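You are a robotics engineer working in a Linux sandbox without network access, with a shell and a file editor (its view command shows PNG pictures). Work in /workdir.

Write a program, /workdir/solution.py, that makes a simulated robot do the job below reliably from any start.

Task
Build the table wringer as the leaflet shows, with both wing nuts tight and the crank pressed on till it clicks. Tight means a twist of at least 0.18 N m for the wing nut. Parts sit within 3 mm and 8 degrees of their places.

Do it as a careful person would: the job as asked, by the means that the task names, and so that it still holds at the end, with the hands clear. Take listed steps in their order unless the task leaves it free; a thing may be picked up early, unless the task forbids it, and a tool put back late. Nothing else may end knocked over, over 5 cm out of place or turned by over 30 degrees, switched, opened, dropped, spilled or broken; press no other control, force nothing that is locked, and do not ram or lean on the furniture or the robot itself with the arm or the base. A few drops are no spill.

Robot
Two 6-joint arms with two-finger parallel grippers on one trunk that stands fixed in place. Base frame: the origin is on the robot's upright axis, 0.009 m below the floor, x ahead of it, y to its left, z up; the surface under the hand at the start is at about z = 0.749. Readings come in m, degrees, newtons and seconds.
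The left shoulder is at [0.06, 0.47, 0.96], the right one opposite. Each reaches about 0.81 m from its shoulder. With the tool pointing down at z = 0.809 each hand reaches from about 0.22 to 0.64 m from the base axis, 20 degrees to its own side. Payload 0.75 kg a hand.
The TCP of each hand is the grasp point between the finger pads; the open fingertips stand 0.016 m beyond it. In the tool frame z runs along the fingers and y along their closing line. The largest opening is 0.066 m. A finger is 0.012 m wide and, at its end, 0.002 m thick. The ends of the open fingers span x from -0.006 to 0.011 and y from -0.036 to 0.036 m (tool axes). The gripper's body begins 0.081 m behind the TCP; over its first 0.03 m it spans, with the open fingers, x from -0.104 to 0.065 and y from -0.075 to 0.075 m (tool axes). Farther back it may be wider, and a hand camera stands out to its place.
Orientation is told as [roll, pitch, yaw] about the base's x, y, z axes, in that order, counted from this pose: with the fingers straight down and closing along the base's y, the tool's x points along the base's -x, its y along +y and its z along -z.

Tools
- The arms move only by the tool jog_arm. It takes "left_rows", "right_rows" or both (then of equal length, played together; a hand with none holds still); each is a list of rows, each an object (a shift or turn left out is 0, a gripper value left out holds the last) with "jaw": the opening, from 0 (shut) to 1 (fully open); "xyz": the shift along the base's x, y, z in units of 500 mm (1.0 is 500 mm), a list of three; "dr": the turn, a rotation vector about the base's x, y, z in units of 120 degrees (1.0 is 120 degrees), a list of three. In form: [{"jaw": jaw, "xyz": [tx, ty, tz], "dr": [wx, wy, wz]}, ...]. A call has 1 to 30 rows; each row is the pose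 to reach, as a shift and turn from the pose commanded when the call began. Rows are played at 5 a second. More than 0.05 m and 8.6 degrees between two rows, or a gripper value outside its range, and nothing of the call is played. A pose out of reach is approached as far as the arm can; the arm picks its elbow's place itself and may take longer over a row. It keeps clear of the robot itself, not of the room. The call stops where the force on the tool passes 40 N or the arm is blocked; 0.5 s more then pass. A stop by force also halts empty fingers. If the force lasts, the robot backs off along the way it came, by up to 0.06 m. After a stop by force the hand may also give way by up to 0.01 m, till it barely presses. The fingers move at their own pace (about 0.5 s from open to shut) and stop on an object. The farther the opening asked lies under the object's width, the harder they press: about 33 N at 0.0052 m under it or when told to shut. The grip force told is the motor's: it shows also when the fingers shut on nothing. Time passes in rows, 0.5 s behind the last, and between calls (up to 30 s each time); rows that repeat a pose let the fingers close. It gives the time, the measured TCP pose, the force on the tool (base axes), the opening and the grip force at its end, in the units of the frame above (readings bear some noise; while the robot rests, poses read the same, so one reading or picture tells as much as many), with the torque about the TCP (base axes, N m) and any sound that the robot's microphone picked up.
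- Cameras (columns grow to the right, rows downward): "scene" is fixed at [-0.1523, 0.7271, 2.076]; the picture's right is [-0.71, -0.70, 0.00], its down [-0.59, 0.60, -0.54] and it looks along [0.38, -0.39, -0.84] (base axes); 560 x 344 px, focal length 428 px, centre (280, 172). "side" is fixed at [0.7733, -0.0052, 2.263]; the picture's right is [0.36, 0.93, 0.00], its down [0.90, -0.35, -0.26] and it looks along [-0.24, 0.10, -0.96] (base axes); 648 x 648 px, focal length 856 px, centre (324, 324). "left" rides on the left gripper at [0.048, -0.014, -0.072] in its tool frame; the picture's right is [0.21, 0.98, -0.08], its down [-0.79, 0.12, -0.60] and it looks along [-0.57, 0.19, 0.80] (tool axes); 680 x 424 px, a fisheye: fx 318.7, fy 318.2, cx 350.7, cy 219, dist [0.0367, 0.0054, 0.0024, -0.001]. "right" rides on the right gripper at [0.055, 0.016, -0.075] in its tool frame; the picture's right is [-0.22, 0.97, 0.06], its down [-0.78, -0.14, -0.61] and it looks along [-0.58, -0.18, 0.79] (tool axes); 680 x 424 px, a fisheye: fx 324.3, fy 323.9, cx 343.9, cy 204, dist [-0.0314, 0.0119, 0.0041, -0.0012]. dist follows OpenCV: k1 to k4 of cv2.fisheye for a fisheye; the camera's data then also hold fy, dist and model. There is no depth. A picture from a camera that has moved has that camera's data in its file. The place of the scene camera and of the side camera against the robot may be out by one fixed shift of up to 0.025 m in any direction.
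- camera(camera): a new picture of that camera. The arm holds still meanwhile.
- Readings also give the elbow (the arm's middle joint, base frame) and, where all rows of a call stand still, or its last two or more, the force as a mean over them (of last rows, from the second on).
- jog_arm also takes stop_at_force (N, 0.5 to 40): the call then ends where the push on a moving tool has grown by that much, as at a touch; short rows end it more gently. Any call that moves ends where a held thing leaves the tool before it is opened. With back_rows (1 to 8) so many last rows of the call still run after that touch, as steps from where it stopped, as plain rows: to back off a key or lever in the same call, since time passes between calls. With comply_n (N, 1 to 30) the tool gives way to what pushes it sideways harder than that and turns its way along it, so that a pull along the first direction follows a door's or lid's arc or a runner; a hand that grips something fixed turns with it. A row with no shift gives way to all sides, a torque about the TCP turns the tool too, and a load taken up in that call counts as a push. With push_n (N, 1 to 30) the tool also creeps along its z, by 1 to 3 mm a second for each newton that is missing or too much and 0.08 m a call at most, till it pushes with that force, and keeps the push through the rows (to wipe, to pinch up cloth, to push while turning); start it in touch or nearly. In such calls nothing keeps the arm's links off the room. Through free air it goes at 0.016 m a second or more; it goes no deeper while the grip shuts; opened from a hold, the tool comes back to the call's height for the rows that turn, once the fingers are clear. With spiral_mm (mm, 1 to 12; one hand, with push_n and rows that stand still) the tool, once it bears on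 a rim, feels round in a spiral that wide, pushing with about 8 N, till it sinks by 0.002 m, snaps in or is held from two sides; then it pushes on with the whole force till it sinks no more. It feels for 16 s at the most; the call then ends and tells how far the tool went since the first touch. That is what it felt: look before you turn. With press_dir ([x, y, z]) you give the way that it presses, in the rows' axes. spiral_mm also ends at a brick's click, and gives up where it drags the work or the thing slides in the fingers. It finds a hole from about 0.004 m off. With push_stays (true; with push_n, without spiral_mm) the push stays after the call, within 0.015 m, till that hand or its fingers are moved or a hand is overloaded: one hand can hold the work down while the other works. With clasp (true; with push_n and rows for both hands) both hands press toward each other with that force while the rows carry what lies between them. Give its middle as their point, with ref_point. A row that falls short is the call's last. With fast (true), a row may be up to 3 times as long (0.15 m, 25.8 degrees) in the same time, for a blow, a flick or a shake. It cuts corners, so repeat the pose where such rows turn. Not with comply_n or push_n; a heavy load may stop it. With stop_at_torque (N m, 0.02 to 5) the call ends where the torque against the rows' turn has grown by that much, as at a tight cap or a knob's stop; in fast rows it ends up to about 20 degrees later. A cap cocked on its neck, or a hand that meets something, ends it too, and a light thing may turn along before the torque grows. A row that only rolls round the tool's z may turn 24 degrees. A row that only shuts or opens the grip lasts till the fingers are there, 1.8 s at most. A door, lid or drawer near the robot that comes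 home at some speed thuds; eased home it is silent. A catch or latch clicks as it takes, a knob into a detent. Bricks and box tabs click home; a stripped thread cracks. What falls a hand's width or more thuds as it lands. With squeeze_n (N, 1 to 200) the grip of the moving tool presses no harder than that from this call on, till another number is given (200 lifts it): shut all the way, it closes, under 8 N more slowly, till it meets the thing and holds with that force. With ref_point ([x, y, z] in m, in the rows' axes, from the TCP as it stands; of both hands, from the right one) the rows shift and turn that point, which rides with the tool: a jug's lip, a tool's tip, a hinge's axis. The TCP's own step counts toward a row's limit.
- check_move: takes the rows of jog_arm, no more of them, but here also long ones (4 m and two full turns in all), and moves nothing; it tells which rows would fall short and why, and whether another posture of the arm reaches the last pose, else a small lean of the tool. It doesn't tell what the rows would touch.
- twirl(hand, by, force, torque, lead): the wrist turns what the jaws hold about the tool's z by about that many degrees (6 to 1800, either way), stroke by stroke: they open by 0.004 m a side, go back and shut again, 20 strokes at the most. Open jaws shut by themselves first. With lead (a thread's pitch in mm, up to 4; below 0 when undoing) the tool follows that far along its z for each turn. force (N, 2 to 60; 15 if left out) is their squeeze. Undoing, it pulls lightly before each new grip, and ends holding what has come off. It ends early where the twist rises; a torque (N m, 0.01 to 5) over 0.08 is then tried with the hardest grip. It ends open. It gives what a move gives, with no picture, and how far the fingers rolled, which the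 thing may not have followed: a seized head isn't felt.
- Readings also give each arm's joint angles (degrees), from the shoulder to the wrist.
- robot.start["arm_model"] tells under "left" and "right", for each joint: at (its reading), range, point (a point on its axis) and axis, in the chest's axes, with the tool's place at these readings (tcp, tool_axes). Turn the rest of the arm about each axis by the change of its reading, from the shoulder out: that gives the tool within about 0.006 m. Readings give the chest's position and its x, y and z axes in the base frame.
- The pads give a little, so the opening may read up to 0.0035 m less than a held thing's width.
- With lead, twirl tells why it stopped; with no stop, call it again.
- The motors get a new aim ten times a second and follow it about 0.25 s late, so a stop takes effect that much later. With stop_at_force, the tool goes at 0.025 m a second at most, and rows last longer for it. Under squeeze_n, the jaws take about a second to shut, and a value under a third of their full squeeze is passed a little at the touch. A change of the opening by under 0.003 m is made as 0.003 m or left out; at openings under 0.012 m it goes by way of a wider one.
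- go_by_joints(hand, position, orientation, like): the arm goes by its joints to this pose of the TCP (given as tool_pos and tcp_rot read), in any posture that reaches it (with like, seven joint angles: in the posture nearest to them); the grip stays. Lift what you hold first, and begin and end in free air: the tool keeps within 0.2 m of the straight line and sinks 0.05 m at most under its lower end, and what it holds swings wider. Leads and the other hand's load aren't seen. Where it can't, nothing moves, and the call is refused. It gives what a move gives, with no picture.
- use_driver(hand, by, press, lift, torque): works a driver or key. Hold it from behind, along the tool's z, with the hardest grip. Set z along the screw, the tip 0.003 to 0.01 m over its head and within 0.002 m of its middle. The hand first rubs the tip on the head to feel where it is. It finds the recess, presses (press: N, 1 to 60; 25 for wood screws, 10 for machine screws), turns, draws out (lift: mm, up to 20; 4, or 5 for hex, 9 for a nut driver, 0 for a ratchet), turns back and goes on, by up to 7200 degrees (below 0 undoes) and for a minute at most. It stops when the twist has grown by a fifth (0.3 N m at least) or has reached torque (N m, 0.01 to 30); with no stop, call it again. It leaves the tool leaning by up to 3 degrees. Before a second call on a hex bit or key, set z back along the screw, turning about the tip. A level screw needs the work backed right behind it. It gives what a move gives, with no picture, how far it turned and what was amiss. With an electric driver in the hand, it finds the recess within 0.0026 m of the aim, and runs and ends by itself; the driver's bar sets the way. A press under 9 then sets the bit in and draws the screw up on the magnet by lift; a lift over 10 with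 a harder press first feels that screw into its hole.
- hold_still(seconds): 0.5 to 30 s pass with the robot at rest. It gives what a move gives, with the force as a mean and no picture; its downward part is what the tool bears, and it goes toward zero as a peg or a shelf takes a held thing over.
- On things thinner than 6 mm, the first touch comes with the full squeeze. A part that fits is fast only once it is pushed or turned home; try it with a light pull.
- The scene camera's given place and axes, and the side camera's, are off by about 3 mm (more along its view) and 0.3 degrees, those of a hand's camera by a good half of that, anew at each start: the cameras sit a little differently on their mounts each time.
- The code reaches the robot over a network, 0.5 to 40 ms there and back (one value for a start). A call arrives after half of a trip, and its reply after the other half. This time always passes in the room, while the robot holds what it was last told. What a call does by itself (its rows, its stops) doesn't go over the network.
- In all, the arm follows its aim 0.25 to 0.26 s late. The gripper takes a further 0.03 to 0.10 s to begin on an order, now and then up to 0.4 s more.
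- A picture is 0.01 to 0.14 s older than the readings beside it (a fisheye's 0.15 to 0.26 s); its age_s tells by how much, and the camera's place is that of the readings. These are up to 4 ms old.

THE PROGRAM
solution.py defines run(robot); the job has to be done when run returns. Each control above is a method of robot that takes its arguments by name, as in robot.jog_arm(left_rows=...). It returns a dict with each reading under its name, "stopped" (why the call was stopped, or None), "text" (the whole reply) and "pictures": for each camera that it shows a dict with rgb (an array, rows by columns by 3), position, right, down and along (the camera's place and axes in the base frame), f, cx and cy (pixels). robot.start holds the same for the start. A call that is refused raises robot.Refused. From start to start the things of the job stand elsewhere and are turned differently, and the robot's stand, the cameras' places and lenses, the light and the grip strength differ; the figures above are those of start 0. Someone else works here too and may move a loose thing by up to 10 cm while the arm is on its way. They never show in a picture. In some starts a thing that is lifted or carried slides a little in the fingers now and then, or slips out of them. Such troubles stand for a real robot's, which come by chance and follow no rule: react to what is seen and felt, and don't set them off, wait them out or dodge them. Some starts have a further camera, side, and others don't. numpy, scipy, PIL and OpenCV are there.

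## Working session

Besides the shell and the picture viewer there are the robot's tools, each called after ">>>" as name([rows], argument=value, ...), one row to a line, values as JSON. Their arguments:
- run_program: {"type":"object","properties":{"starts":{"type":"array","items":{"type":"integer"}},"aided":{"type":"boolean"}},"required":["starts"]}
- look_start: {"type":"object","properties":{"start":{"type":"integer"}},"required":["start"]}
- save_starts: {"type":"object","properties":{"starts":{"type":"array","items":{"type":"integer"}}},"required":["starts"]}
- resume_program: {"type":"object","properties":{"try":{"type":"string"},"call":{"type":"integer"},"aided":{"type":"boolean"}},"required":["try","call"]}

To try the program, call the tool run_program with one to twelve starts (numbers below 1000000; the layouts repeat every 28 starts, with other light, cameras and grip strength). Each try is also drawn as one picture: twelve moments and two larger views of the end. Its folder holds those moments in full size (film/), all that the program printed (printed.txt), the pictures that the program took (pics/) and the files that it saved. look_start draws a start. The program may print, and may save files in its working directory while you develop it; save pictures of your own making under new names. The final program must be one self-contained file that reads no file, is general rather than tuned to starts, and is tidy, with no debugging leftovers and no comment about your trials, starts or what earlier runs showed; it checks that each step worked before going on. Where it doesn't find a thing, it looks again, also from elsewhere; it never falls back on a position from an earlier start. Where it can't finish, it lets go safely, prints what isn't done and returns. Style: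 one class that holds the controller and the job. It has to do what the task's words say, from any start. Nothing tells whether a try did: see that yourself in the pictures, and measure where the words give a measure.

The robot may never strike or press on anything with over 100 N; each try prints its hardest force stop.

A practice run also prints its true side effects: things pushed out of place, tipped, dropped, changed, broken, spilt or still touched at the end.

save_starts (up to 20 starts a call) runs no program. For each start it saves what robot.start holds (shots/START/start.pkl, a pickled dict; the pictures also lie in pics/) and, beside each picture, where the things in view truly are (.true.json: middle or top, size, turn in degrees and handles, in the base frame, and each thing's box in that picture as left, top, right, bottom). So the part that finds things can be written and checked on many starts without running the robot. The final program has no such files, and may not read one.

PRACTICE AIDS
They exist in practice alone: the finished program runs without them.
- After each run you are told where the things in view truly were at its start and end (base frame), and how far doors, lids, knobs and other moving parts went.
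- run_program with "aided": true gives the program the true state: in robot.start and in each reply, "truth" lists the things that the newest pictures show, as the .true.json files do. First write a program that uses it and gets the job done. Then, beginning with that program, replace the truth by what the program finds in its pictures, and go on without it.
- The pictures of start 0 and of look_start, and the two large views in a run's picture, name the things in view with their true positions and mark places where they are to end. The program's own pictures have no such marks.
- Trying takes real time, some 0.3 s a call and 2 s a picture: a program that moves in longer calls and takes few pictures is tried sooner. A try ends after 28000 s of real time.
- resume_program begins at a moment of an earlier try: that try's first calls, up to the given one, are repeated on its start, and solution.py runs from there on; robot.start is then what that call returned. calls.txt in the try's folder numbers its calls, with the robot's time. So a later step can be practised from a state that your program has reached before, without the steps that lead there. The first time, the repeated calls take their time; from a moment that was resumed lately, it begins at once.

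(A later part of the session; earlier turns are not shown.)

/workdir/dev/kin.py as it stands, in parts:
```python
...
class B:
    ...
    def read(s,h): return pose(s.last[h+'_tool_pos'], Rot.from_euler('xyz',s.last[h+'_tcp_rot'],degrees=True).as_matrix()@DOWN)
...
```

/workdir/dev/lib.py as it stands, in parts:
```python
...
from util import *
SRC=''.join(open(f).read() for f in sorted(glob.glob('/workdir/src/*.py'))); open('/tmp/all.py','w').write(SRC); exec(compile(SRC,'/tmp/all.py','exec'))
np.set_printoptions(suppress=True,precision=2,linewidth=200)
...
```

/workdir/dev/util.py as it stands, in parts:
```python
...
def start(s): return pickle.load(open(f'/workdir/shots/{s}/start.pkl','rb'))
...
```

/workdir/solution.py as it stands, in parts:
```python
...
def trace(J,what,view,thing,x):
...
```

```bash
cd /workdir/src; cat k_fasten.py l_job.py m_run.py; cat ../dev/harness.py ../dev/xb.py
```

```text
    # ------------------------------------------------------------ nuts and crank

    def turn(self, arm, nut, grip, *angles, free=False):
        """Rolls the tool clockwise about a nut's axis; gives the twist that it then exerts."""
        self.line(arm, *nut @ rz(-np.array(angles, float)) @ grip, pace=0.07, free=free)
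        return -read_tool(self.reply, arm.name)[:3, 2] @ self.reply[arm.name + "_moment"]

    def check_wings(self, arm, misses):
        """Makes sure that a nut is held upright, and by the very tips of its wings."""
        if arm.hold[2, 2] > -np.cos(np.radians(13)) or arm.grip.width - arm.width > (2.8 + misses / 3) * MM:
            raise Setback("it sits askew in the fingers")

    def feel_for_stud(self, arm, base, seat, entry):
        """Sets a nut down here and there round its stud; gives the pose that it is pressed towards.

        That is where it has sunk on, or else where it got deepest.
        """
        drift, tried = np.zeros(2), []
        for aside in (0, 0), (0, 0), *ring(1.4, 6), None:
            aim = min(tried, key=lambda one: one[0])[1] if aside is None else shift(*aside - drift) @ seat
            off = self.lower(arm, base, aim, entry + 0.003, entry - 0.008, pace=0.004)
            if off[2] < 0.0045:
                break
            drift, tried = drift + (off[:2] - drift) / (len(tried) + 1.5), [*tried, (off[2], aim)]
        return base @ shift(z=entry - 0.008) @ aim

    def start_nut(self, arm, seat):
        """Turns a nut, held by the tips of its wings, onto its stud until it bears a pull."""
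        lined_up, entry, _ = np.array(STAGES["wing nut"]) * self.scale * MM
        misses = sum(nut.failures for nut in self.named("wing nut") if not nut.seated) - 1
        self.check_wings(arm, misses)
        seats = seat @ rz(np.arange(0, 360, 5))
        seat = seats[np.abs(solve(arm, self.frame.pose @ seats @ inv(arm.hold))[:, 5] + 155).argmin()]
        aim = shift(*rz(152 * misses)[:2, 0] * MM * (misses > 2)) @ seat
        self.travel(arm, self.frame.pose @ shift(z=lined_up + 0.012) @ aim @ inv(arm.hold))
        base, grip = self.line_up(arm, shift(z=lined_up) @ aim), inv(arm.hold)
        self.check_wings(arm, misses)
        angles = np.arange(0, 311, 10)
        free = leeway(solve(arm, base @ shift(z=entry + 0.004) @ aim @ rz(-angles) @ grip)) > -3
        most = angles[np.cumprod(free) > 0].max(initial=0)
        if most < 240:
            raise Setback("the wrist cannot turn it far enough")
        self.turn(arm, self.feel_for_stud(arm, base, aim, entry), grip, most / 3, most * 2 / 3, most)
        resting = arm.tool
        self.line(arm, shift(z=0.01) @ resting, pace=0.006, free=False)
        base = self.see_frame(self.check_load(arm))
        off = gap(arm.load.pose, base @ seat)
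        self.trace("pulltest %.1f" % (gap(arm.tool, resting)[2] * 1e3), None, arm.load, misfit("wing nut", inv(base) @ arm.load.pose, shift(z=entry) @ seat))
        if off[2] > entry + 0.001 or norm(off[:2]) > 0.0045:
            raise Setback("its thread does not catch")
        self.line(arm, resting, pace=0.006, free=False)
        self.leave_at(arm, shift(z=THREAD) @ self.frame.pose @ seat)

    def tighten(self, nut):
        """Runs a nut down by its boss; where that slips, the fingers' edges drive its wings."""
        arm, opening = self.arms["left"], nut.kind.grips[0].opening
        seat, grip = seat_of("wing nut", nut.end, self.scale), shift(z=0.0095) @ DOWN @ inv(TIP)
        height = max(gap(nut.pose, self.frame.pose @ seat)[2], 0)
        seat = seat @ rz(solve(arm, self.frame.pose @ seat @ grip)[5])   # its angles are the wrist's
        self.travel(arm, shift(z=height + 0.03) @ self.frame.pose @ seat @ grip, opening)
        view = self.look(arm)
        seat = self.see_frame(view) @ seat
        seat = level(seat, seat[2, 3])
        found = max((track(view, expect(nut.kind.form, seat @ shift(z=height) @ rz(yaw), (1, 1, 2, 0.3, 0.3, 8)),
                           self.bodies(nut), 300) for yaw in range(0, 180, 20)), key=lambda f: f.score)
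        self.trace("nut", view, nut, found)
        if found.score < 0.2:
            self.lose(nut)
            raise Setback("it is not on its stud")
        roll, twist = wrap(heading(seat[:3, 0]) - heading(found.pose[:3, 0]) + 150, 180) - 60, 0
        self.turn(arm, seat @ shift(z=height + 0.03), grip, roll, free=True)
        for _ in range(22):
            axis = seat @ shift(z=height)
            self.turn(arm, axis, grip, (arm.joints[5] + roll) / 2, roll, free=True)
            self.settle(arm, axis @ rz(-roll) @ grip, 2, 1)
            self.set_jaws(arm, 0)
            self.trace("boss w%.1f" % (arm.width * 1e3), None, nut, gap(arm.tool, seat @ rz(-roll) @ grip))
            if not 0.008 <= arm.width < 0.02:
                raise Setback("the fingers missed its boss")
            twist = 0
            while twist < TIGHT and roll < (60 if twist < SNUG else 152):
                roll += 45 if twist < SNUG else 8
                twist = max(twist, self.turn(arm, axis, grip, roll))
                self.trace("twist %.2f" % twist, None, nut, gap(arm.tool, axis @ rz(-roll) @ grip))
            self.set_jaws(arm, opening)
            nut.pose = axis @ rz(90 - roll + 38 * (twist >= TIGHT))
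            if twist >= TIGHT:
                break
            roll -= 180 if twist < SNUG else 195
            height = max(height - PITCH / 2, 0)
        self.withdraw(arm, back=0.04)
        if twist < TIGHT:
            raise Setback("it does not get tight")
        return True

    def feel_for_shaft(self, arm, base, seat):
        """Rubs the hub lightly across the shaft's end, this way and that, until it has slid on."""
        def place():
            return gap(inv(base) @ arm.tool @ arm.hold, seat)[:3]

        centre, offset, drag, idle = np.zeros(2), np.zeros(2), 1.0, 0
        for way in rz(152 * np.arange(45))[:, :2, 0]:
            before, reach = place(), min(0.5 + 0.7 * idle, 3 + 0.1 * idle) * MM
            self.trace("feel %.1f d%.1f" % (reach * 1e3, drag), None, arm.load, gap(inv(base) @ arm.tool @ arm.hold, seat))
            pose = base @ shift(before[0], *(centre + offset + reach * way)) @ seat @ inv(arm.hold)
            force = [-2.5 - 0.12 * idle - 1.5 * (before[0] < 15 * MM), *(min(drag, idle / 2) * way)]
            if idle > np.interp(before[0] / MM, [3, 7, 9], [-1, 3, 20]) or self.push(arm, pose, base[:3, :3] @ force, 6):
                break
            lag, idle = centre + reach * way - place()[1:], idle + 1
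            offset, drag = offset + 0.15 * lag, np.clip(drag + 0.15 * lag @ way / MM, 0, 2.5)
            if before[0] - place()[0] > MM and place()[0] < 20 * MM * self.scale:
                centre, offset, idle = centre + min(0.1 + 0.2 * idle, 0.7) * (place()[1:] - centre), offset / 2, 0
        return place()[0] < 8 * MM

    def slip_crank_on(self, arm, seat):
        """Slides the crank's hub onto the shaft, up to its catch."""
        self.snapped, base = False, self.frame.pose
        lined_up, entry, _ = np.array(STAGES["crank"]) * self.scale * MM
        self.travel(arm, base @ shift(lined_up, 0, 0.015) @ seat @ inv(arm.hold))
        for _ in range(3):
            for ahead in (22, 16, 12, 8, 4, 0):   # small steps, from which the joints' sag is learnt
                self.line(arm, base @ shift(entry + ahead * MM) @ seat @ inv(arm.hold), pace=0.006, free=ahead > 0)
                if ahead in (22, 12):
                    base = self.see_frame(self.check_load(arm), 2, 0.5)
            if self.feel_for_shaft(arm, base, seat) and self.check_load(arm) and self.feel_for_shaft(arm, base, seat):
                depth = gap(inv(base) @ arm.tool @ arm.hold, seat)[0]
                self.ease_off_crank(arm, -base[:3, 0])
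                self.expect_rollers(min(depth - 2 * MM, 0))
                return self.leave_at(arm, self.frame.pose @ shift(depth) @ seat_of("crank", 1, self.scale))
            self.line(arm, shift(*base[:3, 0] * 0.03) @ arm.tool, pace=0.008)
        raise Setback("it does not go on")

    def ease_off_crank(self, arm, inward):
        """Lets go with a finger braking the hub, so that the handle sinks without shaking it off."""
        resting, width, side = arm.tool, arm.width, np.copysign(1, -arm.tool[2, 1])
        self.set_jaws(arm, 0, 4)
        for room in (0.002, 0.004, 0.006):
            self.push(arm, resting @ shift(y=side * room), 7 * side * resting[:3, 1] + inward)
            self.set_jaws(arm, width + 2 * room)
            self.trace("feel open", None, arm.load, gap(arm.tool, resting))
        self.push(arm, resting, inward, 50)
        self.trace("feel eased", None, arm.load, gap(arm.tool, resting))

    def press_crank(self, crank):
        """Sees to it that the crank has clicked home."""
        if not self.snapped:
            error, hub = self.seat_error(crank), HUB_END * self.scale * MM
            start, goal = hub + error[0], (125 * self.scale + 61) * MM
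            if start > goal + MM:
                self.prod(1, start, goal, AXIS, droop=0.022 * max(error[4], 0))
            self.clamp_crank()
        if not self.snapped:   # pushed to their stop, the rollers leave it no room to click
            self.persist(self.centre_rollers, tries=2)
        if not self.snapped:
            raise Setback("it does not click home")
        return True

    def clamp_crank(self):
        """Squeezes the crank's hub towards the cheek, with the inner finger holding the shaft."""
        arm, paths = self.arms["left"], clamp_paths(self.scale)
        easiest = effort(arm, self.frame.pose @ paths, OPEN, self.surroundings(), 0).max(1).argmin()
        side, path = SIDES[easiest], paths[easiest]
        self.travel(arm, self.frame.pose @ path[0], OPEN)
        base = self.see_frame(self.look(arm))
        for tool in base @ path[1:4]:
            self.line(arm, tool, pace=0.005)
        for tool, lean in zip(base @ path[4:], (0, 2.5, 2)):   # it feels its way along the cheek
            astride = not self.push(arm, tool, lean * base[:3, 0], 6) and norm(gap(arm.tool, tool)[:2]) < 0.007
            self.trace("clamp at", None, self.frame, gap(inv(base) @ arm.tool, inv(base) @ tool))
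            if not astride:
                break
        else:
            self.push(arm, base @ path[-1], base[:3, :3] @ [0, 6 * side, -24])
            self.set_jaws(arm, 0)
            self.trace("clamp shut %.1f" % (arm.width * 1e3), None, self.frame, gap(inv(base) @ arm.tool, path[-1]))
            if not self.snapped:   # let go at once, the catch would throw the crank off
                self.set_jaws(arm, 0, 2)
            self.set_jaws(arm, OPEN)
            self.push(arm, tool, base[:3, 0])
            self.expect_rollers(-5 * MM)
        self.push(arm, base @ path[5], base[:3, 0] * astride, 6)
        self.line(arm, *base @ path[[3, 0]], pace=0.01)
        if not astride:
            raise Setback("the fingers do not get astride its hub")

    def expect_rollers(self, offset):
        """Notes how far along the rollers have slid together, and with them a crank that is on."""
        for thing in self.things:
            name = thing.kind.name
            if name in ("cream roller", "grey roller", "crank") and thing.placed:
                thing.pose = self.frame.pose @ shift(offset) @ seat_of(name, 1, self.scale)

    def centre_rollers(self):
        """Pushes the worse of the rollers back by its shaft's end; tells whether both then sit.

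        For each end it learns how much farther than meant the fingers push it.
        """
        rollers, meant = [self.named(name)[0] for name in ("cream roller", "grey roller")], None
        for allowed in np.linspace(1.4, 2.2, 5) * MM:
            offs = [self.seat_error(roller)[0] for roller in rollers]
            if meant:
                end, upper, short = meant
                self.overshoots[end, upper] += np.clip(0.8 * (short - end * offs[upper]), -MM, 2 * MM)
            upper = np.abs(offs).argmax()
            if abs(offs[upper]) < (2.2 * MM if abs(np.mean(offs)) < 0.6 * MM else allowed):
                return True
            end, x = int(np.sign(offs[upper])), 156 if upper or offs[0] < 0 else HUB_END
            short = min(0.45 * np.ptp(offs), 1.5 * MM)   # it draws the other one along
            meant, early = (end, upper, short), np.clip(self.overshoots[end, upper], -2 * MM, 4 * MM)
            self.prod(end, *x * self.scale * MM + early + np.array([abs(offs[upper]), short]), AXIS + 40 * upper)
            self.expect_rollers(0.2 * np.mean(offs))
        return False

    def prod(self, end, start, goal, height, droop=0.0):
        """Pushes what stands out at an end of the wringer from one x to another, by the fingertips."""
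        arm, way = self.arms["left"], np.array([-end, 0, 0])
        tools = rz(90 - 90 * end) @ shift(goal, 0, height * self.scale * MM) @ PRODS
        ahead = shift(end * (start - goal), 0, -droop)
        ends = self.frame.pose @ np.array([SAME, shift(*-way * 0.016) @ ahead])[:, None] @ tools
        ground = self.surroundings(*self.named("crank") * int(height > 100))
        costs = effort(arm, ends, 0, ground, 0).max(0) - 3 * tools[:, :3, 2] @ way
        if np.isinf(costs.min()):
            raise Setback("no finger can reach its end")
        tool = tools[costs.argmin()]
        self.travel(arm, ends[1, costs.argmin()] @ shift(z=-0.06), OPEN)
        base = self.see_frame(self.look(arm), 2, 0.5)
        self.set_jaws(arm, 0)
        for back in (0.016, 0.01, 0.006, 0.003, 0):
            self.line(arm, base @ ahead @ shift(*-way * back) @ tool, pace=0.006, free=back > 0.004)
        self.shove(arm, base @ tool, base[:3, :3] @ way, 24)
        self.trace("prod %.1f" % ((start - goal) * 1e3), None, self.frame, gap(inv(base) @ arm.tool, tool))
        clear = base @ ahead @ shift(*-way * 0.008) @ tool
        self.line(arm, clear, clear @ shift(z=-0.06), pace=0.012)

    # ------------------------------------------------------------ the job

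    def persist(self, step, *args, tries=20):
        """Repeats a step until it tells that it is done, getting over setbacks on the way."""
        why = "it takes too many attempts"
        for _ in range(tries):
            try:
                if self.frame_astray:
                    self.find_frame_again()
                if step(*args):
                    return
            except (Setback, self.robot.Refused) as setback:
                why = str(setback)
                self.trace("setback", None, None, why)
                self.recover()
        raise Setback(why)

    def clear_away(self, thing):
        if thing.pose is None:
            self.search_again(thing)
        leg = self.next_leg(thing)
        if leg.stop is None or norm((leg.stop - thing.pose)[:3, 3]) > 0.012:
            self.advance(thing, leg)
        return leg.lifts

    def draw_frame_near(self):
        """Slides the frame towards where the left hand can work on it upright, clearing its way."""
        pulls = self.next_pulls()[1]
        self.swept = [self.frame.pose, *(pose for pull in pulls for pose in pull.poses)]
        for thing in self.in_the_way():
            with suppress(Setback):
                self.persist(self.clear_away, thing, tries=4)
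        self.swept = []
        if pulls:
            self.pull_frame(pulls[0])
            self.trace("pulled", None, self.frame, gap(self.frame.pose, pulls[0].poses[-1]))
        return not pulls

    def check_seat(self, thing):
        error = self.seat_error(thing)
        for _ in range(4):
            if "roller" in thing.kind.name and abs(error[0]) > 1.3 * MM and error[2] < 3 * MM:
                self.slide_roller(thing, -error[0])
                error = self.seat_error(thing)
        if thing.kind.name == "cream roller" and not self.tell_ends(thing, [], 0.2):
            return False
        return sits(thing.kind, error / np.interp(thing.failures, [3, 8], [1, 1.5]))

    def fit_part(self, name, end):
        """Takes a part one step on; tells whether it is then fast in its place."""
        thing = min((thing for thing in self.named(name) if not thing.seated),
                    key=lambda thing: (not thing.placed, thing.failures // 2))
        thing.end, thing.failures = end, thing.failures + 1
        if thing.pose is None:
            self.search_again(thing)
        if not thing.placed:
            self.advance(thing, self.next_leg(thing))
        if thing.placed:
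            finish = {"wing nut": self.tighten, "crank": self.press_crank}.get(name, self.check_seat)
            thing.placed = thing.seated = finish(thing)
            if not thing.seated:
                raise Setback("it does not sit right")
        thing.failures -= 1
        return thing.seated

    def build(self):
        steps = [("finding the parts", self.map_table), ("placing the frame", self.draw_frame_near),
                 ("measuring the frame", self.study_frame)]
        kinds = make_kinds(1.0)
        steps += [(name, self.fit_part, name, end) for name in STAGES for end in SIDES[:kinds[name].count]]
        steps.append(("centring the rollers", self.centre_rollers))
        try:
            while steps:
                self.trace("step", None, None, steps[0])
                self.persist(*steps[0][1:])
                steps.pop(0)
            print("The wringer is built.")
        except Setback as setback:
            print(f"Stopped at {steps[0][0]}: {setback}. Not done:", ", ".join(step[0] for step in steps))
        with suppress(Setback):
            self.persist(self.park, tries=3)

    def park(self):
        self.take_turn(None)
        return True


def run(robot):
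    WringerJob(robot).build()

import sys,pickle,traceback,os,copy
np.set_printoptions(suppress=True,linewidth=220,precision=1)
class Spy:
    def __init__(s,r): s.r=r; s.n=0; s.start=r.start; s.Refused=r.Refused; s.truth={}; s.last=r.start; s.seen=[]; s.t=r.start.get('time_s',0); s.keep(r.start)
    def keep(s,o):
        if o.get('truth'): s.now=o['truth']; s.seen.append((s.n,o['truth']))
    def __getattr__(s,name):
        f=getattr(s.r,name)
        def g(**k):
            if s.n>globals().get("CAP",1900): raise RuntimeError("cap")
            s.n+=1; o=f(**k); s.keep(o); s.last=o; s.t=o.get('time_s',s.t)
            if o.get('stopped'): log('  STOP',name,o['stopped'])
            for l in o.get('text','').split('\n'):
                if any(w in l for w in('sound','hear','click','thud','crack','microph')) or (name=='twirl' or 'push_n' in k) and not l.startswith(('left_','right_','chest','time')): log('  TEXT',l)
            return o
        return g
def log(*a): print('%4d %4.0f'%(SPY.n,SPY.t),*a,flush=True)
def six(g): return (np.asarray(g)*[1e3,1e3,1e3,57.3,57.3,57.3]).round(1)
def state(J): return {k:v for k,v in J.__dict__.items() if k not in('robot','reply')}
def checkpoint(J,name):
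    pickle.dump(state(J),open('ck_%s_%d.pkl'%(name,SPY.n),'wb')); log('== checkpoint',name,'cpu %.0f'%time.process_time())
def raw(v): return Record(hand=v.hand,lens=v.lens,joints=v.joints,rgb=v.rgb,width=v.width,n=getattr(v,'n',0))
VIEWS=[]
_snap=WringerJob.snap
def snap(J,arm):
    v=_snap(J,arm); v.n=SPY.n; r=raw(v); r.rgb=None; r.things=[(t.kind.name,t.pose) for t in J.things]; r.hold=getattr(arm,'hold',None) if arm.load else None; r.load=arm.load and arm.load.kind.name; r.bias=arm.bias; VIEWS.append(r); return v
WringerJob.snap=snap
def trace(J,what,view,thing,x):
    if what=='step': checkpoint(J,x[0].split()[0][:4]+(str(x[-1]) if len(x)>2 else '')); return
    if what=='setback': log('SETBACK',x,'['+'>'.join(f.name for f in traceback.extract_tb(sys.exc_info()[2])[-3:])+']'); return
    n=thing.kind.name[:5]
    if what=='width': return
    if what=='leg':
        T=thing.pose@x.twin@x.grip.pose; log('LEG',n,x.arm.name,'cost %.1f'%x.cost,'at',middle(thing)*1e3,'tilt %.0f'%angle(T[:3,2],[0,0,-1]),'odd' if not x.grip.width else 'seat' if x.stop is None else x.stop[:3,3]*1e3); return
    if view is None: log(' ',what,n,six(x),true_rel(J,thing) if what=='SEAT' else crank_rel(J) if what[:4] in('feel','prod','clam') else ''); return
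    a=J.arms[view.hand]; old=a.tool@a.hold if what=='load' else thing.pose; new=nearest_twin(thing.kind,x.pose,old); B=inv(a.tool@TIP)
    log(' ',what,n,'s%.0f w%.0f n%d'%(x.score*100,x.weakest*100,x.count),six(gap(B@new@inv(old)@inv(B),SAME) if what=='load' else gap(new,old)),'dw %.1f'%((a.width-a.grip.width)*1e3) if what=='load' else '')
    z=2; im=cv2.resize((255*(view.rgb[...,::-1]/255.)**.8).astype(np.uint8),None,fx=z,fy=z,interpolation=cv2.INTER_CUBIC) if getattr(view,'im',None) is None else view.im; view.im=im
    for p in edges_in(view,thing.kind.form,x.pose,J.bodies(thing),2.5).pixels: cv2.circle(im,tuple(np.round((p+.5)*z-.5).astype(int).tolist()),1,(255,255,0) if what=='frame' else (255,0,255),-1)
    cv2.imwrite('v%04d.jpg'%view.n,im,[1,80])
WringerJob.trace=trace
_follow=WringerJob.follow; MOVES=open('moves.txt','w')
def follow(J,arm,path,*a,**k):
    q=arm.joints; r=_follow(J,arm,path,*a,**k); T=biased(arm.name,arm.bias,path[-1]); B=inv(rz(path[-1][0]))
    print(SPY.n,sys._getframe(1).f_code.co_name,sys._getframe(2).f_code.co_name,len(path),'dq',path[-1]-q,'eq',arm.joints-path[-1],'err',six(gap(B@arm.tool,B@T)),'sag',arm.sag,'q',arm.joints,'lag',(arm.joints-postures(arm.name,arm.command))*10,arm.name,k.get('free',True),file=MOVES,flush=True); return r
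WringerJob.follow=follow
TN={'frame':'frame','leaflet':'leaflet','bar':'top bar','pan':'drip','grey roller':'grey top','cream roller':'cream','rest':'rest','crank':'crank','buffer':'buffer','brass block':'brass','wing nut':'nut','bearing':'bearing'}
def true_rel(J,t):
    T=[o for _,x in SPY.seen for o in x]
    if not T: return ''
    f=[o for o in T if 'frame' in o['name']][-1]; F=shift(*f['centre'][:2],f['foot_top_z'][0])@rz(heading(J.frame.pose[:3,0])); S=seat_of(t.kind.name,t.end,J.scale); c=apply(S,t.kind.form.centre)
    O=[o for o in SPY.now if TN[t.kind.name] in o['name']]
    if not O: return 'unseen'
    o=min(O,key=lambda o:norm(apply(inv(F),np.array(o['centre']))-c)); return '%s tilt %s yaw %s z %s'%((apply(inv(F),np.array(o['centre']))-c)*1e3,o['tilt'],o['yaw'],o['foot_top_z'])
def crank_rel(J):
    T=[o for _,x in SPY.seen for o in x]
    if not T: return ''
    L=lambda n:[o for o in T if n in o['name']][-1]; f=L('frame'); F=inv(shift(*f['centre'][:2],f['foot_top_z'][0])@rz(heading(J.frame.pose[:3,0]))); P=lambda n:apply(F,np.array(L(n)['centre']))*1e3; k=J.scale
    c=P('crank'); r=P('cream')[0]-12*k
    return 'T eng %.1f yz %s tilt %d cream %.1f grey %.1f'%(180*k+r-c[0]+44*k,c[1:]-[0,80.5*k],L('crank')['tilt'],r,P('grey top')[0])
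def run(robot):
    global SPY
    sys.stdout=open('out.txt','w'); SPY=Spy(robot)
    if 'RESUME' in globals():
        J=WringerJob.__new__(WringerJob); J.robot=SPY; r=robot.start if 'left_tool_pos' in robot.start else SPY.hold_still(seconds=0.5)
        C=[(f,pickle.load(open(f,'rb'))) for f in RESUME]
        f,c=min(C,key=lambda c:sum(norm(c[1]['arms'][h].joints-postures(h,read_tool(r,h))) for h in HANDS)); J.frame_astray=False; J.__dict__.update(c); J.note(r); SPY.n+=int(f[:-4].split('_')[-1]); log('resumed',f)
        if hasattr(J,'kinds'):
            J.kinds=make_kinds(J.scale)
            for t in J.things:
                if t.kind.name in STAGES or t is J.frame: t.kind=J.kinds[t.kind.name]; t.grudges=0
        if 'fixup' in globals(): fixup(J)
    else: J=WringerJob(SPY)
    try: main(J)
    except Exception: traceback.print_exc(file=sys.stdout)
    finally:
        checkpoint(J,'end'); pickle.dump((VIEWS,SPY.seen),open('views.pkl','wb')); sys.stdout.flush()
def main(J):
    J.build()
```

```bash
cd /workdir/src; cat *.py | grep -v 'self.trace(' | awk '{ if (length($0)>100) a++; if (length($0)>110) b++; if (length($0)>120) c++ } END {print NR,a,b,c}'; grep -n -v 'self.trace(' *.py | awk -F: '{l=$0; sub(/^[^:]*:[^:]*:/,"",l); if (length(l)>120) print $1":"$2": "length(l)}'; python -m pyflakes --version; python -m black --version; python -m pycodestyle --version; cat ../dev/ed.py; cat ../dev/v1.py | head -70; grep -n residuals ../dev/*.py | head
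```

```text
2876 131 28 4
f_find.py:239: 121
h_look.py:212: 140
j_handle.py:276: 124
k_fasten.py:108: 121
def sub(f,a,b,n=1):
    f='/workdir/'+(f if '/' in f else 'src/'+f+'.py'); s=open(f).read(); assert s.count(a)>=1,(f,a); open(f,'w').write(s.replace(a,b) if n==0 else s.replace(a,b,n))
def redef(f,name,new):
    import re
    f='/workdir/'+(f if '/' in f else 'src/'+f+'.py'); s=open(f).read()
    m=re.search(r'^( *)def %s\(.*?(?=\n+\1(?:def |class |# ---|[A-Za-z])|\Z)'%name,s,re.S|re.M); assert m,name
    open(f,'w').write(s[:m.start()]+new.strip('\n')+(s[m.end():] or '\n'))
# virtual run of the planner: python v1.py seed start...
from lib import *
import copy
def virtual(d,seed):
    J=WringerJob.__new__(WringerJob); J.__dict__.update(pickle.load(open(d,'rb'))); J.frame_astray=False; J.swept=[]
    J.kinds=make_kinds(J.scale); WringerJob.trace=lambda *a:None; J.robot=Record(Refused=KeyError); out=[]
    for t in J.things:
        if t.kind.name in STAGES or t is J.frame: t.kind=J.kinds[t.kind.name]; t.failures=0; t.grudges=0
    S=[t for t in J.things if t.kind.name in STAGES and t.kind.small]
    if any(t.pose is None for t in J.things if t.kind.name in STAGES): return 'missing'
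    if seed:
        R=np.random.default_rng(seed); P=[middle(t)[:2] for t in S]
        for t,i in zip(S,R.permutation(len(S))): t.pose=shift(*P[i]+R.uniform(-.008,.008,2),J.table)@rz(R.uniform(0,360))@t.kind.lies[0]
    def put_down(arm,pose,settled,checked=True): arm.load.pose,arm.load.grudges=settled,0; arm.load=None
    def advance(thing,leg):
        out.append('%s%s%.0f%s'%(thing.kind.name[:3],leg.arm.name[0].upper(),leg.cost,'o' if not leg.grip.width else '')) if leg.cost>16 or not leg.grip.width else out.append('.')
        arm=leg.arm; arm.tool=thing.pose@leg.twin@leg.grip.pose; arm.hold=inv(leg.twin@leg.grip.pose); arm.width=leg.grip.opening-.012
        if not leg.lifts: thing.pose=leg.stop
        elif leg.grip.width is None: arm.load=thing; J.set_aside(arm)
        elif leg.stop is not None: thing.pose=leg.settled
        else: thing.pose=J.frame.pose@seat_of(thing.kind.name,thing.end,J.scale); thing.placed=True
    def pull(p): J.frame.pose=p.poses[-1]; out.append('T')
    def again(t): raise Setback('lost %s'%t.last_seen)
    J.put_down=put_down; J.advance=advance; J.pull_frame=pull; J.search_again=again; J.recover=lambda:out.append('!'+str(sys.exc_info()[1])[:28]) if out[-1][0]!='!' else 0
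    for n in 'map_table study_frame tighten press_crank check_seat park'.split(): setattr(J,n,lambda *a:True)
    out.append(''); import io,contextlib; b=io.StringIO()
    with contextlib.redirect_stdout(b): J.build()
    return ' '.join(out).replace('. ','.')+('' if 'built' in b.getvalue() else ' '+b.getvalue()[:60])
for s in sys.argv[2:]:
    d=sorted(glob.glob('/workdir/runs/*_start%s/ck_plac*'%s))[-1]; t0=time.time()
    print(s,virtual(d,int(sys.argv[1]) and int(sys.argv[1])*100+int(s)),'%.0fs'%(time.time()-t0),flush=True)
../dev/q10.py:7:    for s,r in zip(J.sightings,J.residuals):
../dev/q11.py:11:        print(d[8:],'table err %.1f'%((J.table-f['foot_top_z'][0])*1e3),'scale %.3f %.3f'%(J.scale,f['size'][0]/.31),'R',J.arms['right'].bias.round(1),J.residuals.round(1))
../dev/x3.py:3:    J.persist(J.draw_frame_near); p=J.frame.pose; J.persist(J.study_frame); log('study',six(gap(J.frame.pose,p)),J.residuals)
../dev/xm.py:3:    log('resid',J.residuals,[s.hand[0] for s in J.sightings])
python3.13: No module named pyflakes
python3.13: No module named black
python3.13: No module named pycodestyle
```

```bash
cd /workdir/dev; grep -n -E 'SETBACK|== check|LEG' ../runs/070_start172/out.txt | sed -n 1,40p
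```

```text
1:   0    0 == checkpoint find cpu 0
12:  91  176 == checkpoint plac cpu 62
13:  91  176 LEG pan left cost 5.3 at [511.8 602.4 744.9] tilt 0 [355.1 873.4 735. ]
40: 132  237 LEG bar left cost 6.4 at [409.4 739.6 743. ] tilt 0 [384.4  76.8 735. ]
84: 205  344 LEG wing  left cost 13.8 at [506.4 821.2 743.1] tilt 14 [338.2 635.5 744.1]
91: 220  367 LEG pan left cost 5.2 at [355.1 873.4 744.2] tilt 0 [364.2 894.8 735. ]
113: 256  410 LEG wing  left cost 9.7 at [346.1 627.7 743.2] tilt 43 [369.9 530.5 737.2]
120: 270  434 LEG pan left cost 5.3 at [364.2 894.8 744.2] tilt 0 [305.3 923.3 735. ]
146: 309  482 == checkpoint meas cpu 108
153: 321  500 == checkpoint pan1 cpu 111
154: 321  500 LEG pan left cost 0.4 at [305.3 923.3 744.2] tilt 15 seat
185: 352  552 SETBACK it does not sit right [persist>fit_part]
186: 354  555 LEG pan left cost 0.6 at [546.9 528.5 752.8] tilt 14 seat
217: 384  600 SETBACK it does not sit right [persist>fit_part]
218: 386  604 LEG pan left cost 0.5 at [548.3 527.  754.3] tilt 4 seat
243: 413  639 == checkpoint bear1 cpu 124
244: 413  639 LEG beari left cost 2.0 at [279.8 604.7 744.6] tilt 15 seat
262: 434  672 == checkpoint bear-1 cpu 128
263: 434  672 LEG beari left cost 10.4 at [220.9 -42.2 744.7] tilt 30 [399.1 885.9 734.4]
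270: 449  701 LEG beari left cost 0.9 at [399.1 885.9 744.6] tilt 15 seat
288: 470  732 == checkpoint crea1 cpu 134
289: 470  732 LEG cream left cost 0.2 at [393.9 302.9 760.5] tilt 15 seat
312: 496  774 == checkpoint grey1 cpu 138
313: 496  774 LEG grey  left cost 0.1 at [320.9 323.7 759.2] tilt 14 seat
335: 521  806 == checkpoint bras1 cpu 141
336: 521  806 LEG brass left cost 0.7 at [299.3  90.6 758.6] tilt 0 seat
352: 541  836 == checkpoint bras-1 cpu 145
353: 573  870 LEG brass right cost 6.4 at [ 288.1 -104.6  758.3] tilt 15 [286.5  93.4 734.4]
360: 587  893 LEG brass left cost 0.7 at [286.5  93.4 758. ] tilt 0 seat
391: 621  950 == checkpoint buff1 cpu 159
392: 621  950 LEG buffe left cost 0.8 at [565.7 146.2 745.2] tilt 15 seat
408: 639  976 == checkpoint buff-1 cpu 161
409: 639  976 LEG buffe right cost 6.1 at [ 560.1 -170.8  745.5] tilt 15 [296.2  80.  734.4]
416: 655  998 LEG buffe left cost 0.3 at [296.1  80.  744.4] tilt 0 seat
432: 677 1028 == checkpoint bar1 cpu 165
433: 677 1028 LEG bar left cost 0.3 at [384.4  76.8 742.2] tilt 0 seat
452: 697 1054 == checkpoint wing1 cpu 169
453: 697 1054 LEG wing  left cost 14.0 at [544.   65.3 742.7] tilt 21 [368.2 105.1 743.5]
460: 713 1080 LEG wing  left cost 7.8 at [358.6  99.5 742.5] tilt 43 [338.3 109.3 735.6]
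467: 729 1101 LEG wing  left cost 0.0 at [338.3 109.3 745.5] tilt 0 seat
```

```bash
cd /workdir/dev; sed -n 154,242p ../runs/070_start172/out.txt | cut -c1-150 | grep -v -E 'frame frame|lying'; for r in ../runs/06[4-7]_start* ../runs/070*; do echo -n "$(basename $r): "; awk '/checkpoint pan1/,/checkpoint bear1/' $r/out.txt | grep -c SETBACK; done | tr '\n' ' '
```

```text
 321  500 LEG pan left cost 0.4 at [305.3 923.3 744.2] tilt 15 seat
 327  510   grasp pan [ 1.4  0.3  0.3 -0.1 -0.  -0.4] 
 330  513   load pan s28 w27 n70 [-0.   0.2 -0.6 -0.9  0.1  0.3] dw -0.1
 332  519   load pan s33 w30 n69 [-0.  -0.1 -0.5 -0.5 -0.2  0.2] dw -0.1
 332  519   lineup pan [-2.5  1.5 15.1  0.4  0.  -0.3] 
 334  520   load pan s33 w30 n69 [-0.  -0.  -0.2 -0.2  0.1  0.1] dw -0.1
 334  520   lineup pan [-0.2  1.5 -1.1  0.9  0.  -0.5] 
 335  523   panpath pan [-6.9 -4.4 11.4 -3.8  1.5 -0.1] 
 336  524   panpath pan [-7.5 -6.1  7.6 -4.4  1.6 -0.1] 
 337  526   panpath pan [-7.9 -2.9  8.3 -5.1  1.6 -0.3] 
 338  527   panpath pan [ 1.  -1.3  7.6 -4.5  1.7 -0.6] 
 339  529   panpath pan [ 1.4 -2.   1.4 -0.6  0.1  0.1] 
 340  530   panpath pan [ 0.8 -2.1  1.8 -0.6  0.1  1.7] 
 341  532   panpath pan [ 0.  -2.6  2.1 -1.1 -0.2 -0.7] 
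 342  533   panpath pan [ 0.3 -3.6  1.3 -0.5  0.1 -0. ] 
 346  537   seated pan s32 w28 n177 [ 4.1  1.   3.6  0.4 -3.7 -0.2] 
 346  537   SEAT pan [ 0.6 -4.2  3.6 -3.9  0.2 -0.2] [ 0.6 -3.1  4.6] tilt 4 yaw -83.0 z [0.739, 0.764]
 348  542   seated pan s34 w18 n217 [ 3.5  0.   2.1  0.9 -2.1 -0.5] 
 348  542   SEAT pan [ 0.3 -3.9  3.3 -3.8 -0.2 -0.4] [ 0.6 -3.1  4.6] tilt 4 yaw -83.0 z [0.739, 0.764]
 350  548   seated pan s39 w28 n276 [ 1.9 -0.2  2.7  0.3 -4.  -1.2] 
 350  548   SEAT pan [-0.3 -3.4  2.  -2.3 -0.7 -0.6] [ 0.6 -3.1  4.6] tilt 4 yaw -83.0 z [0.739, 0.764]
 352  552   seated pan s35 w29 n189 [-0.6  1.7  8.7 -0.5 -0.8 -0.9] 
 352  552   SEAT pan [-0.4 -3.4  2.1 -2.3 -0.7 -0.6] [ 0.6 -3.1  4.6] tilt 4 yaw -83.0 z [0.739, 0.764]
 352  552 SETBACK it does not sit right [persist>fit_part]
 354  555 LEG pan left cost 0.6 at [546.9 528.5 752.8] tilt 14 seat
 359  562   grasp pan [ 0.1  0.4 -0.  -0.1  0.1  0.2] 
 362  564   load pan s32 w31 n79 [-0.   0.2 -0.1  0.8 -0.8  0.6] dw -0.1
 364  566   load pan s20 w17 n79 [-0.   0.1 -2.5  2.4 -0.4  1.2] dw -0.1
 364  566   lineup pan [-0.8 -1.6 16.6  1.9  0.4 -1.8] 
 366  567   load pan s25 w21 n79 [ 0.  -0.   0.1  0.1 -0.9  0.9] dw -0.1
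 366  567   lineup pan [-1.   0.6  0.7 -0.2  1.1 -0.6] 
 367  569   panpath pan [-7.3 -3.6 14.1 -3.8  1.7 -0.1] 
 368  570   panpath pan [-7.4 -5.  10.8 -4.3  1.7 -0. ] 
 369  572   panpath pan [-7.6 -4.6 12.2 -5.4  1.4  0.1] 
 370  573   panpath pan [-1.5 -1.3  8.2 -4.5  1.6 -1.6] 
 371  575   panpath pan [-1.4 -2.   5.2 -1.   0.  -1.4] 
 372  577   panpath pan [-1.7 -2.3  5.4 -1.  -0.  -0.1] 
 373  578   panpath pan [-3.1 -2.4  4.7 -0.3  0.2 -2. ] 
 374  580   panpath pan [-2.5 -4.8  5.3 -0.8  0.1 -0.9] 
 378  586   seated pan s35 w28 n204 [ 4.9  0.   3.   0.  -2.   2.2] 
 378  586   SEAT pan [-0.8 -4.9  3.4 -5.3 -0.6  1.9] [ 0.5 -4.1  4.6] tilt 4 yaw -81.0 z [0.739, 0.765]
 380  592   seated pan s25 w17 n191 [ 6.5  1.6  3.  -2.1 -0.1  0.6] 
 380  592   SEAT pan [-0.5 -5.1  3.5 -4.4 -0.2  2.1] [ 0.5 -4.1  4.6] tilt 4 yaw -81.0 z [0.739, 0.765]
 382  596   seated pan s37 w32 n203 [ 6.  -1.8  2.   1.2 -4.3  2.5] 
 382  596   SEAT pan [-2.5 -5.1  3.3 -4.4 -0.   2.2] [ 0.5 -4.1  4.6] tilt 4 yaw -81.0 z [0.739, 0.765]
 384  600   seated pan s39 w35 n295 [ 4.5  1.   3.   0.5 -2.9  2. ] 
 384  600   SEAT pan [-2.1 -5.   3.5 -4.5  0.   2.1] [ 0.5 -4.1  4.6] tilt 4 yaw -81.0 z [0.739, 0.765]
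 384  600 SETBACK it does not sit right [persist>fit_part]
 386  604 LEG pan left cost 0.5 at [548.3 527.  754.3] tilt 4 seat
 392  611   grasp pan [ 0.3 -0.3 -0.2  0.  -0.1 -0. ] 
 395  614   load pan s40 w25 n67 [-0.   0.1 -0.9 -0.9 -0.1  0.2] dw -0.1
 397  615   load pan s40 w25 n67 [ 0.  -0.  -0.6 -0.5 -0.1 -0. ] dw -0.1
 397  615   lineup pan [ 0.8  0.2 14.5  0.4 -0.3 -0.2] 
 399  617   load pan s41 w25 n67 [ 0.  -0.  -0.1 -0.1 -0.   0. ] dw -0.1
 399  617   lineup pan [ 1.1  1.4 -1.3  0.6 -0.5 -0. ] 
 400  619   panpath pan [-10.   -2.9  11.9  -3.4   2.   -0.1] 
 401  620   panpath pan [-8.5 -4.1  7.  -4.1  1.6  0.1] 
 402  622   panpath pan [-9.1  0.3  7.5 -4.4  1.8 -0.2] 
 403  623   panpath pan [ 2.1  2.   7.2 -4.2  2.  -0.1] 
 404  625   panpath pan [ 3.   0.9  2.3 -0.3  0.1  0.1] 
 405  626   panpath pan [ 0.9  0.3  2.6 -0.3  0.2  1.3] 
 406  628   panpath pan [-0.1  0.6  2.7 -0.2  0.3 -0.9] 
 407  630   panpath pan [ 0.6 -0.9  2.4 -0.2 -0.1 -0. ] 
 411  635   seated pan s33 w29 n179 [ 1.6 -0.5  0.4  0.1  0.1  0.1] 
 411  635   SEAT pan [-0.7 -1.5  0.4  0.1 -0.1  0.1] [-0.3 -2.   1.6] tilt 0 yaw -83.0 z [0.739, 0.758]
 413  639   seated pan s35 w22 n211 [ 1.3 -0.3  0.1  0.5  0.5 -0.3] 
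 413  639   SEAT pan [-0.4 -1.3  0.2  0.  -0.2 -0.1] [-0.3 -2.   1.6] tilt 0 yaw -83.0 z [0.739, 0.758]
064_start16: 0 064_start17: 0 064_start19: 0 064_start20: 0 064_start21: 0 064_start23: 0 064_start24: 0 065_start18: 0 065_start24: 0 065_start25: 0 065_start26: 0 065_start3: 0 065_start5: 0 065_start9: 0 066_start115: 0 066_start117: 0 066_start121: 7 066_start125: 0 066_start130: 0 066_start134: 2 066_start136: 0 067_start140: 0 067_start141: 0 067_start146: 0 067_start148: 1 067_start150: 0 067_start155: 0 067_start156: 0 070_start170: 0 070_start172: 2 070_start173: 0 070_start177: 0 070_start182: 0 070_start190: 0 070_start195: 1 
```

```bash
cd /workdir; cp -r src /tmp/src_bak_070; cat > dev/final.py <<'EOF'
# builds the final solution.py (or another path) from src, without the trace lines, and lints it
import ast,glob,re,sys,builtins
s=''.join(open(f).read() for f in sorted(glob.glob('/workdir/src/*.py')))
s=''.join(l for l in s.splitlines(True) if not l.lstrip().startswith('self.trace('))
s=re.sub(r'\n{4,}','\n\n\n',s); s=re.sub(r'\n\n\n(    )',r'\n\n\1',s); s=re.sub(r'([^\n])\n\n(# -----|def |class )',lambda m:m.group(0) if m.string[m.string.rfind('\n',0,m.start()+1)+1:].startswith('# ---') else m.group(1)+'\n\n\n'+m.group(2),s)
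open(sys.argv[1] if len(sys.argv)>1 else '/workdir/solution.py','w').write(s)
t=ast.parse(s); loads={n.id for n in ast.walk(t) if isinstance(n,ast.Name) and isinstance(n.ctx,ast.Load)}; attrs={n.attr for n in ast.walk(t) if isinstance(n,ast.Attribute) and isinstance(n.ctx,ast.Load)}
top=set(dir(builtins))
for n in t.body:
    names=[n.name] if isinstance(n,(ast.FunctionDef,ast.ClassDef)) else [a.asname or a.name for a in n.names] if isinstance(n,(ast.Import,ast.ImportFrom)) else [x.id for x in ast.walk(n) if isinstance(x,ast.Name) and isinstance(x.ctx,ast.Store)]
    top|=set(names)
    for x in names:
        if x not in loads and x!='run': print('unused global',x)
fs=[n for n in t.body if isinstance(n,ast.FunctionDef)]+[m for n in t.body if isinstance(n,ast.ClassDef) for m in n.body if isinstance(m,ast.FunctionDef)]
meths={f.name for f in fs}; sa={n.attr for n in ast.walk(t) if isinstance(n,ast.Attribute) and isinstance(n.ctx,ast.Store)}
for f in fs:
    st={n.id for n in ast.walk(f) if isinstance(n,ast.Name) and isinstance(n.ctx,ast.Store)}|{n.arg for n in ast.walk(f) if isinstance(n,ast.arg)}|{n.name for n in ast.walk(f) if isinstance(n,(ast.FunctionDef,ast.ExceptHandler)) and n is not f and n.name}
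    ld={n.id for n in ast.walk(f) if isinstance(n,ast.Name) and isinstance(n.ctx,ast.Load)}
    for x in st-ld-{'_','self'}: print('unused',f.name,x)
    for x in ld-st-top: print('UNDEFINED',f.name,x)
    for x in (st&top)-set(dir(builtins))-{'_'}:
        if any(isinstance(n,ast.FunctionDef) and n.name==x for n in t.body): print('shadows',f.name,x)
    if f.col_offset and f.name not in attrs and f.name!='__init__': print('unused method',f.name)
for n in ast.walk(t):
    if isinstance(n,ast.Attribute) and isinstance(n.value,ast.Name) and n.value.id=='self' and n.attr not in meths|sa: print('UNDEFINED self.',n.attr)
    if isinstance(n,ast.Call) and getattr(n.func,'id','')=='Record':
        for k in n.keywords:
            if k.arg and k.arg not in attrs: print('unused field',k.arg,n.lineno)
for a in sa-attrs: print('unused attr',a)
L=s.split('\n'); print(len(L),'lines')
for i,l in enumerate(L):
    if len(l)>110: print(i+1,l)
print('no doc:',' '.join(f.name for f in fs if not ast.get_docstring(f) and f.end_lineno-f.lineno>7))
EOF
python dev/final.py /tmp/final.py
```

```text
unused global angle
shadows lathe ring
shadows pan_solids ring
shadows finger_solids middle
shadows make_kinds raised
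shadows make_kinds middle
shadows colours level
shadows table_tint level
shadows probe_of ring
shadows sweep middle
shadows find_table middle
shadows settle within
unused slide_roller seats
unused attr residuals
2875 lines
569                       HAND * (np.sin(slope) * np.cos(pitch) + np.cos(slope) * np.sin(pitch) * np.cos(twist))], -1)
730         ramp = norm(sample(view.blurred[span], pixels + 3 * across) - sample(view.blurred[span], pixels - 3 * across))
1012         drums.append(Record(kind=Record(name="clutter", form=form, small=False, marks=None), pose=shift(*spot)))
1135                 *(fit([view], lying(kind, guess.pose, 2, 4), others, reaches=(3, 2, 2)) for guess in scanned[:4])]
1137         finds += [Record(kind=kind, pose=found.pose, score=weight * (found.score + found.weakest) / 2) for found in fits]
1366     stops = paths[(headroom(ground, points)[..., 1] > -0.005).all(1) & within(points, plot, 0).all((1, 2)), -1]
1400         landings += [(shift(z=abs(lean) / 8 * MM) @ ry(lean), (lean / 12) ** 2, 1) for lean in (10, -10, 18, -18)]
1541     usable = (clearance(alone, apply_each(shift(0.6, 0, 0.7) @ cranks, PALM)) > 3) & (cranks[..., 2, 2] < -0.4)
1841             cost = (effort(arm, tools, OPEN, ground, 0) + 4 * far + 2 * hidden + 6 * again + np.abs(slope - 25) / 20
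1989         self.things = [self.frame] + [Record(kind=kind, pose=None, end=1, placed=False, seated=False, grudges=0, failures=0, last_seen=None)
2036         for found in find_large([*map(self.develop, views[-2:])] or survey, kind, lie, spots, yaws, others)[:1]:
2117             finds = find_large(views[-1:], frame.kind, SAME, spots, heading(frame.pose[:3, 0]) + np.arange(-60, 61, 5),
2137         finds = [track(view, expect(thing.kind.form, arm.tool @ shift(x) @ arm.hold, slack * more, tips, tips[:3, 3]),
2165             before = grip_efforts(self.arms.values(), thing.kind, frame_pose @ shift(lined_up) @ seats, ground, 0.015)
2300             self.push(arm, shift(*gap(arm.tool @ arm.hold, pose)[:2], -0.002) @ pose @ inv(arm.hold), np.zeros(3))
2311         retaking = np.minimum(grip_efforts(self.arms.values(), thing.kind, stops.poses, ground).min((0, 1, 3)), 30)
2314                  + 5 * norm(places - arm.tool[:2, 3]) + 30 * np.maximum(norm(places - SHOULDER[arm.name][:2]) - 0.48, 0)
2324         if berth(arm.tool[:3, 3], corners_of(self.frame)) < 0.05 < berth(arm.taken_at[:3, 3], corners_of(self.frame)):
2363             way_out = self.frame.pose @ short_of(thing.kind.name, inv(self.frame.pose), lined_up - left + 0.005)
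2418             pose = base @ shift(x * MM, side * y * MM, z * MM) @ rz(turn) @ rx(-4 * side * tip) @ ry(1.7 * tip) @ seat
2483         thing.grudges = thing.grudges + np.array([[[1.5 * (arm is other and leg.grip is grip)] for grip in thing.kind.grips]
2627         found = max((track(view, expect(nut.kind.form, seat @ shift(z=height) @ rz(yaw), (1, 1, 2, 0.3, 0.3, 8)),
2666             if idle > np.interp(before[0] / MM, [3, 7, 9], [-1, 3, 20]) or self.push(arm, pose, base[:3, :3] @ force, 6):
2671                 centre, offset, idle = centre + min(0.1 + 0.2 * idle, 0.7) * (place()[1:] - centre), offset / 2, 0
2681                 self.line(arm, base @ shift(entry + ahead * MM) @ seat @ inv(arm.hold), pace=0.006, free=ahead > 0)
2684             if self.feel_for_shaft(arm, base, seat) and self.check_load(arm) and self.feel_for_shaft(arm, base, seat):
2725             astride = not self.push(arm, tool, lean * base[:3, 0], 6) and norm(gap(arm.tool, tool)[:2]) < 0.007
2765             self.prod(end, *x * self.scale * MM + early + np.array([abs(offs[upper]), short]), AXIS + 40 * upper)
no doc: frame_solids grips_for __init__ go_aloft find_frame grasp put_down check_seat build
```

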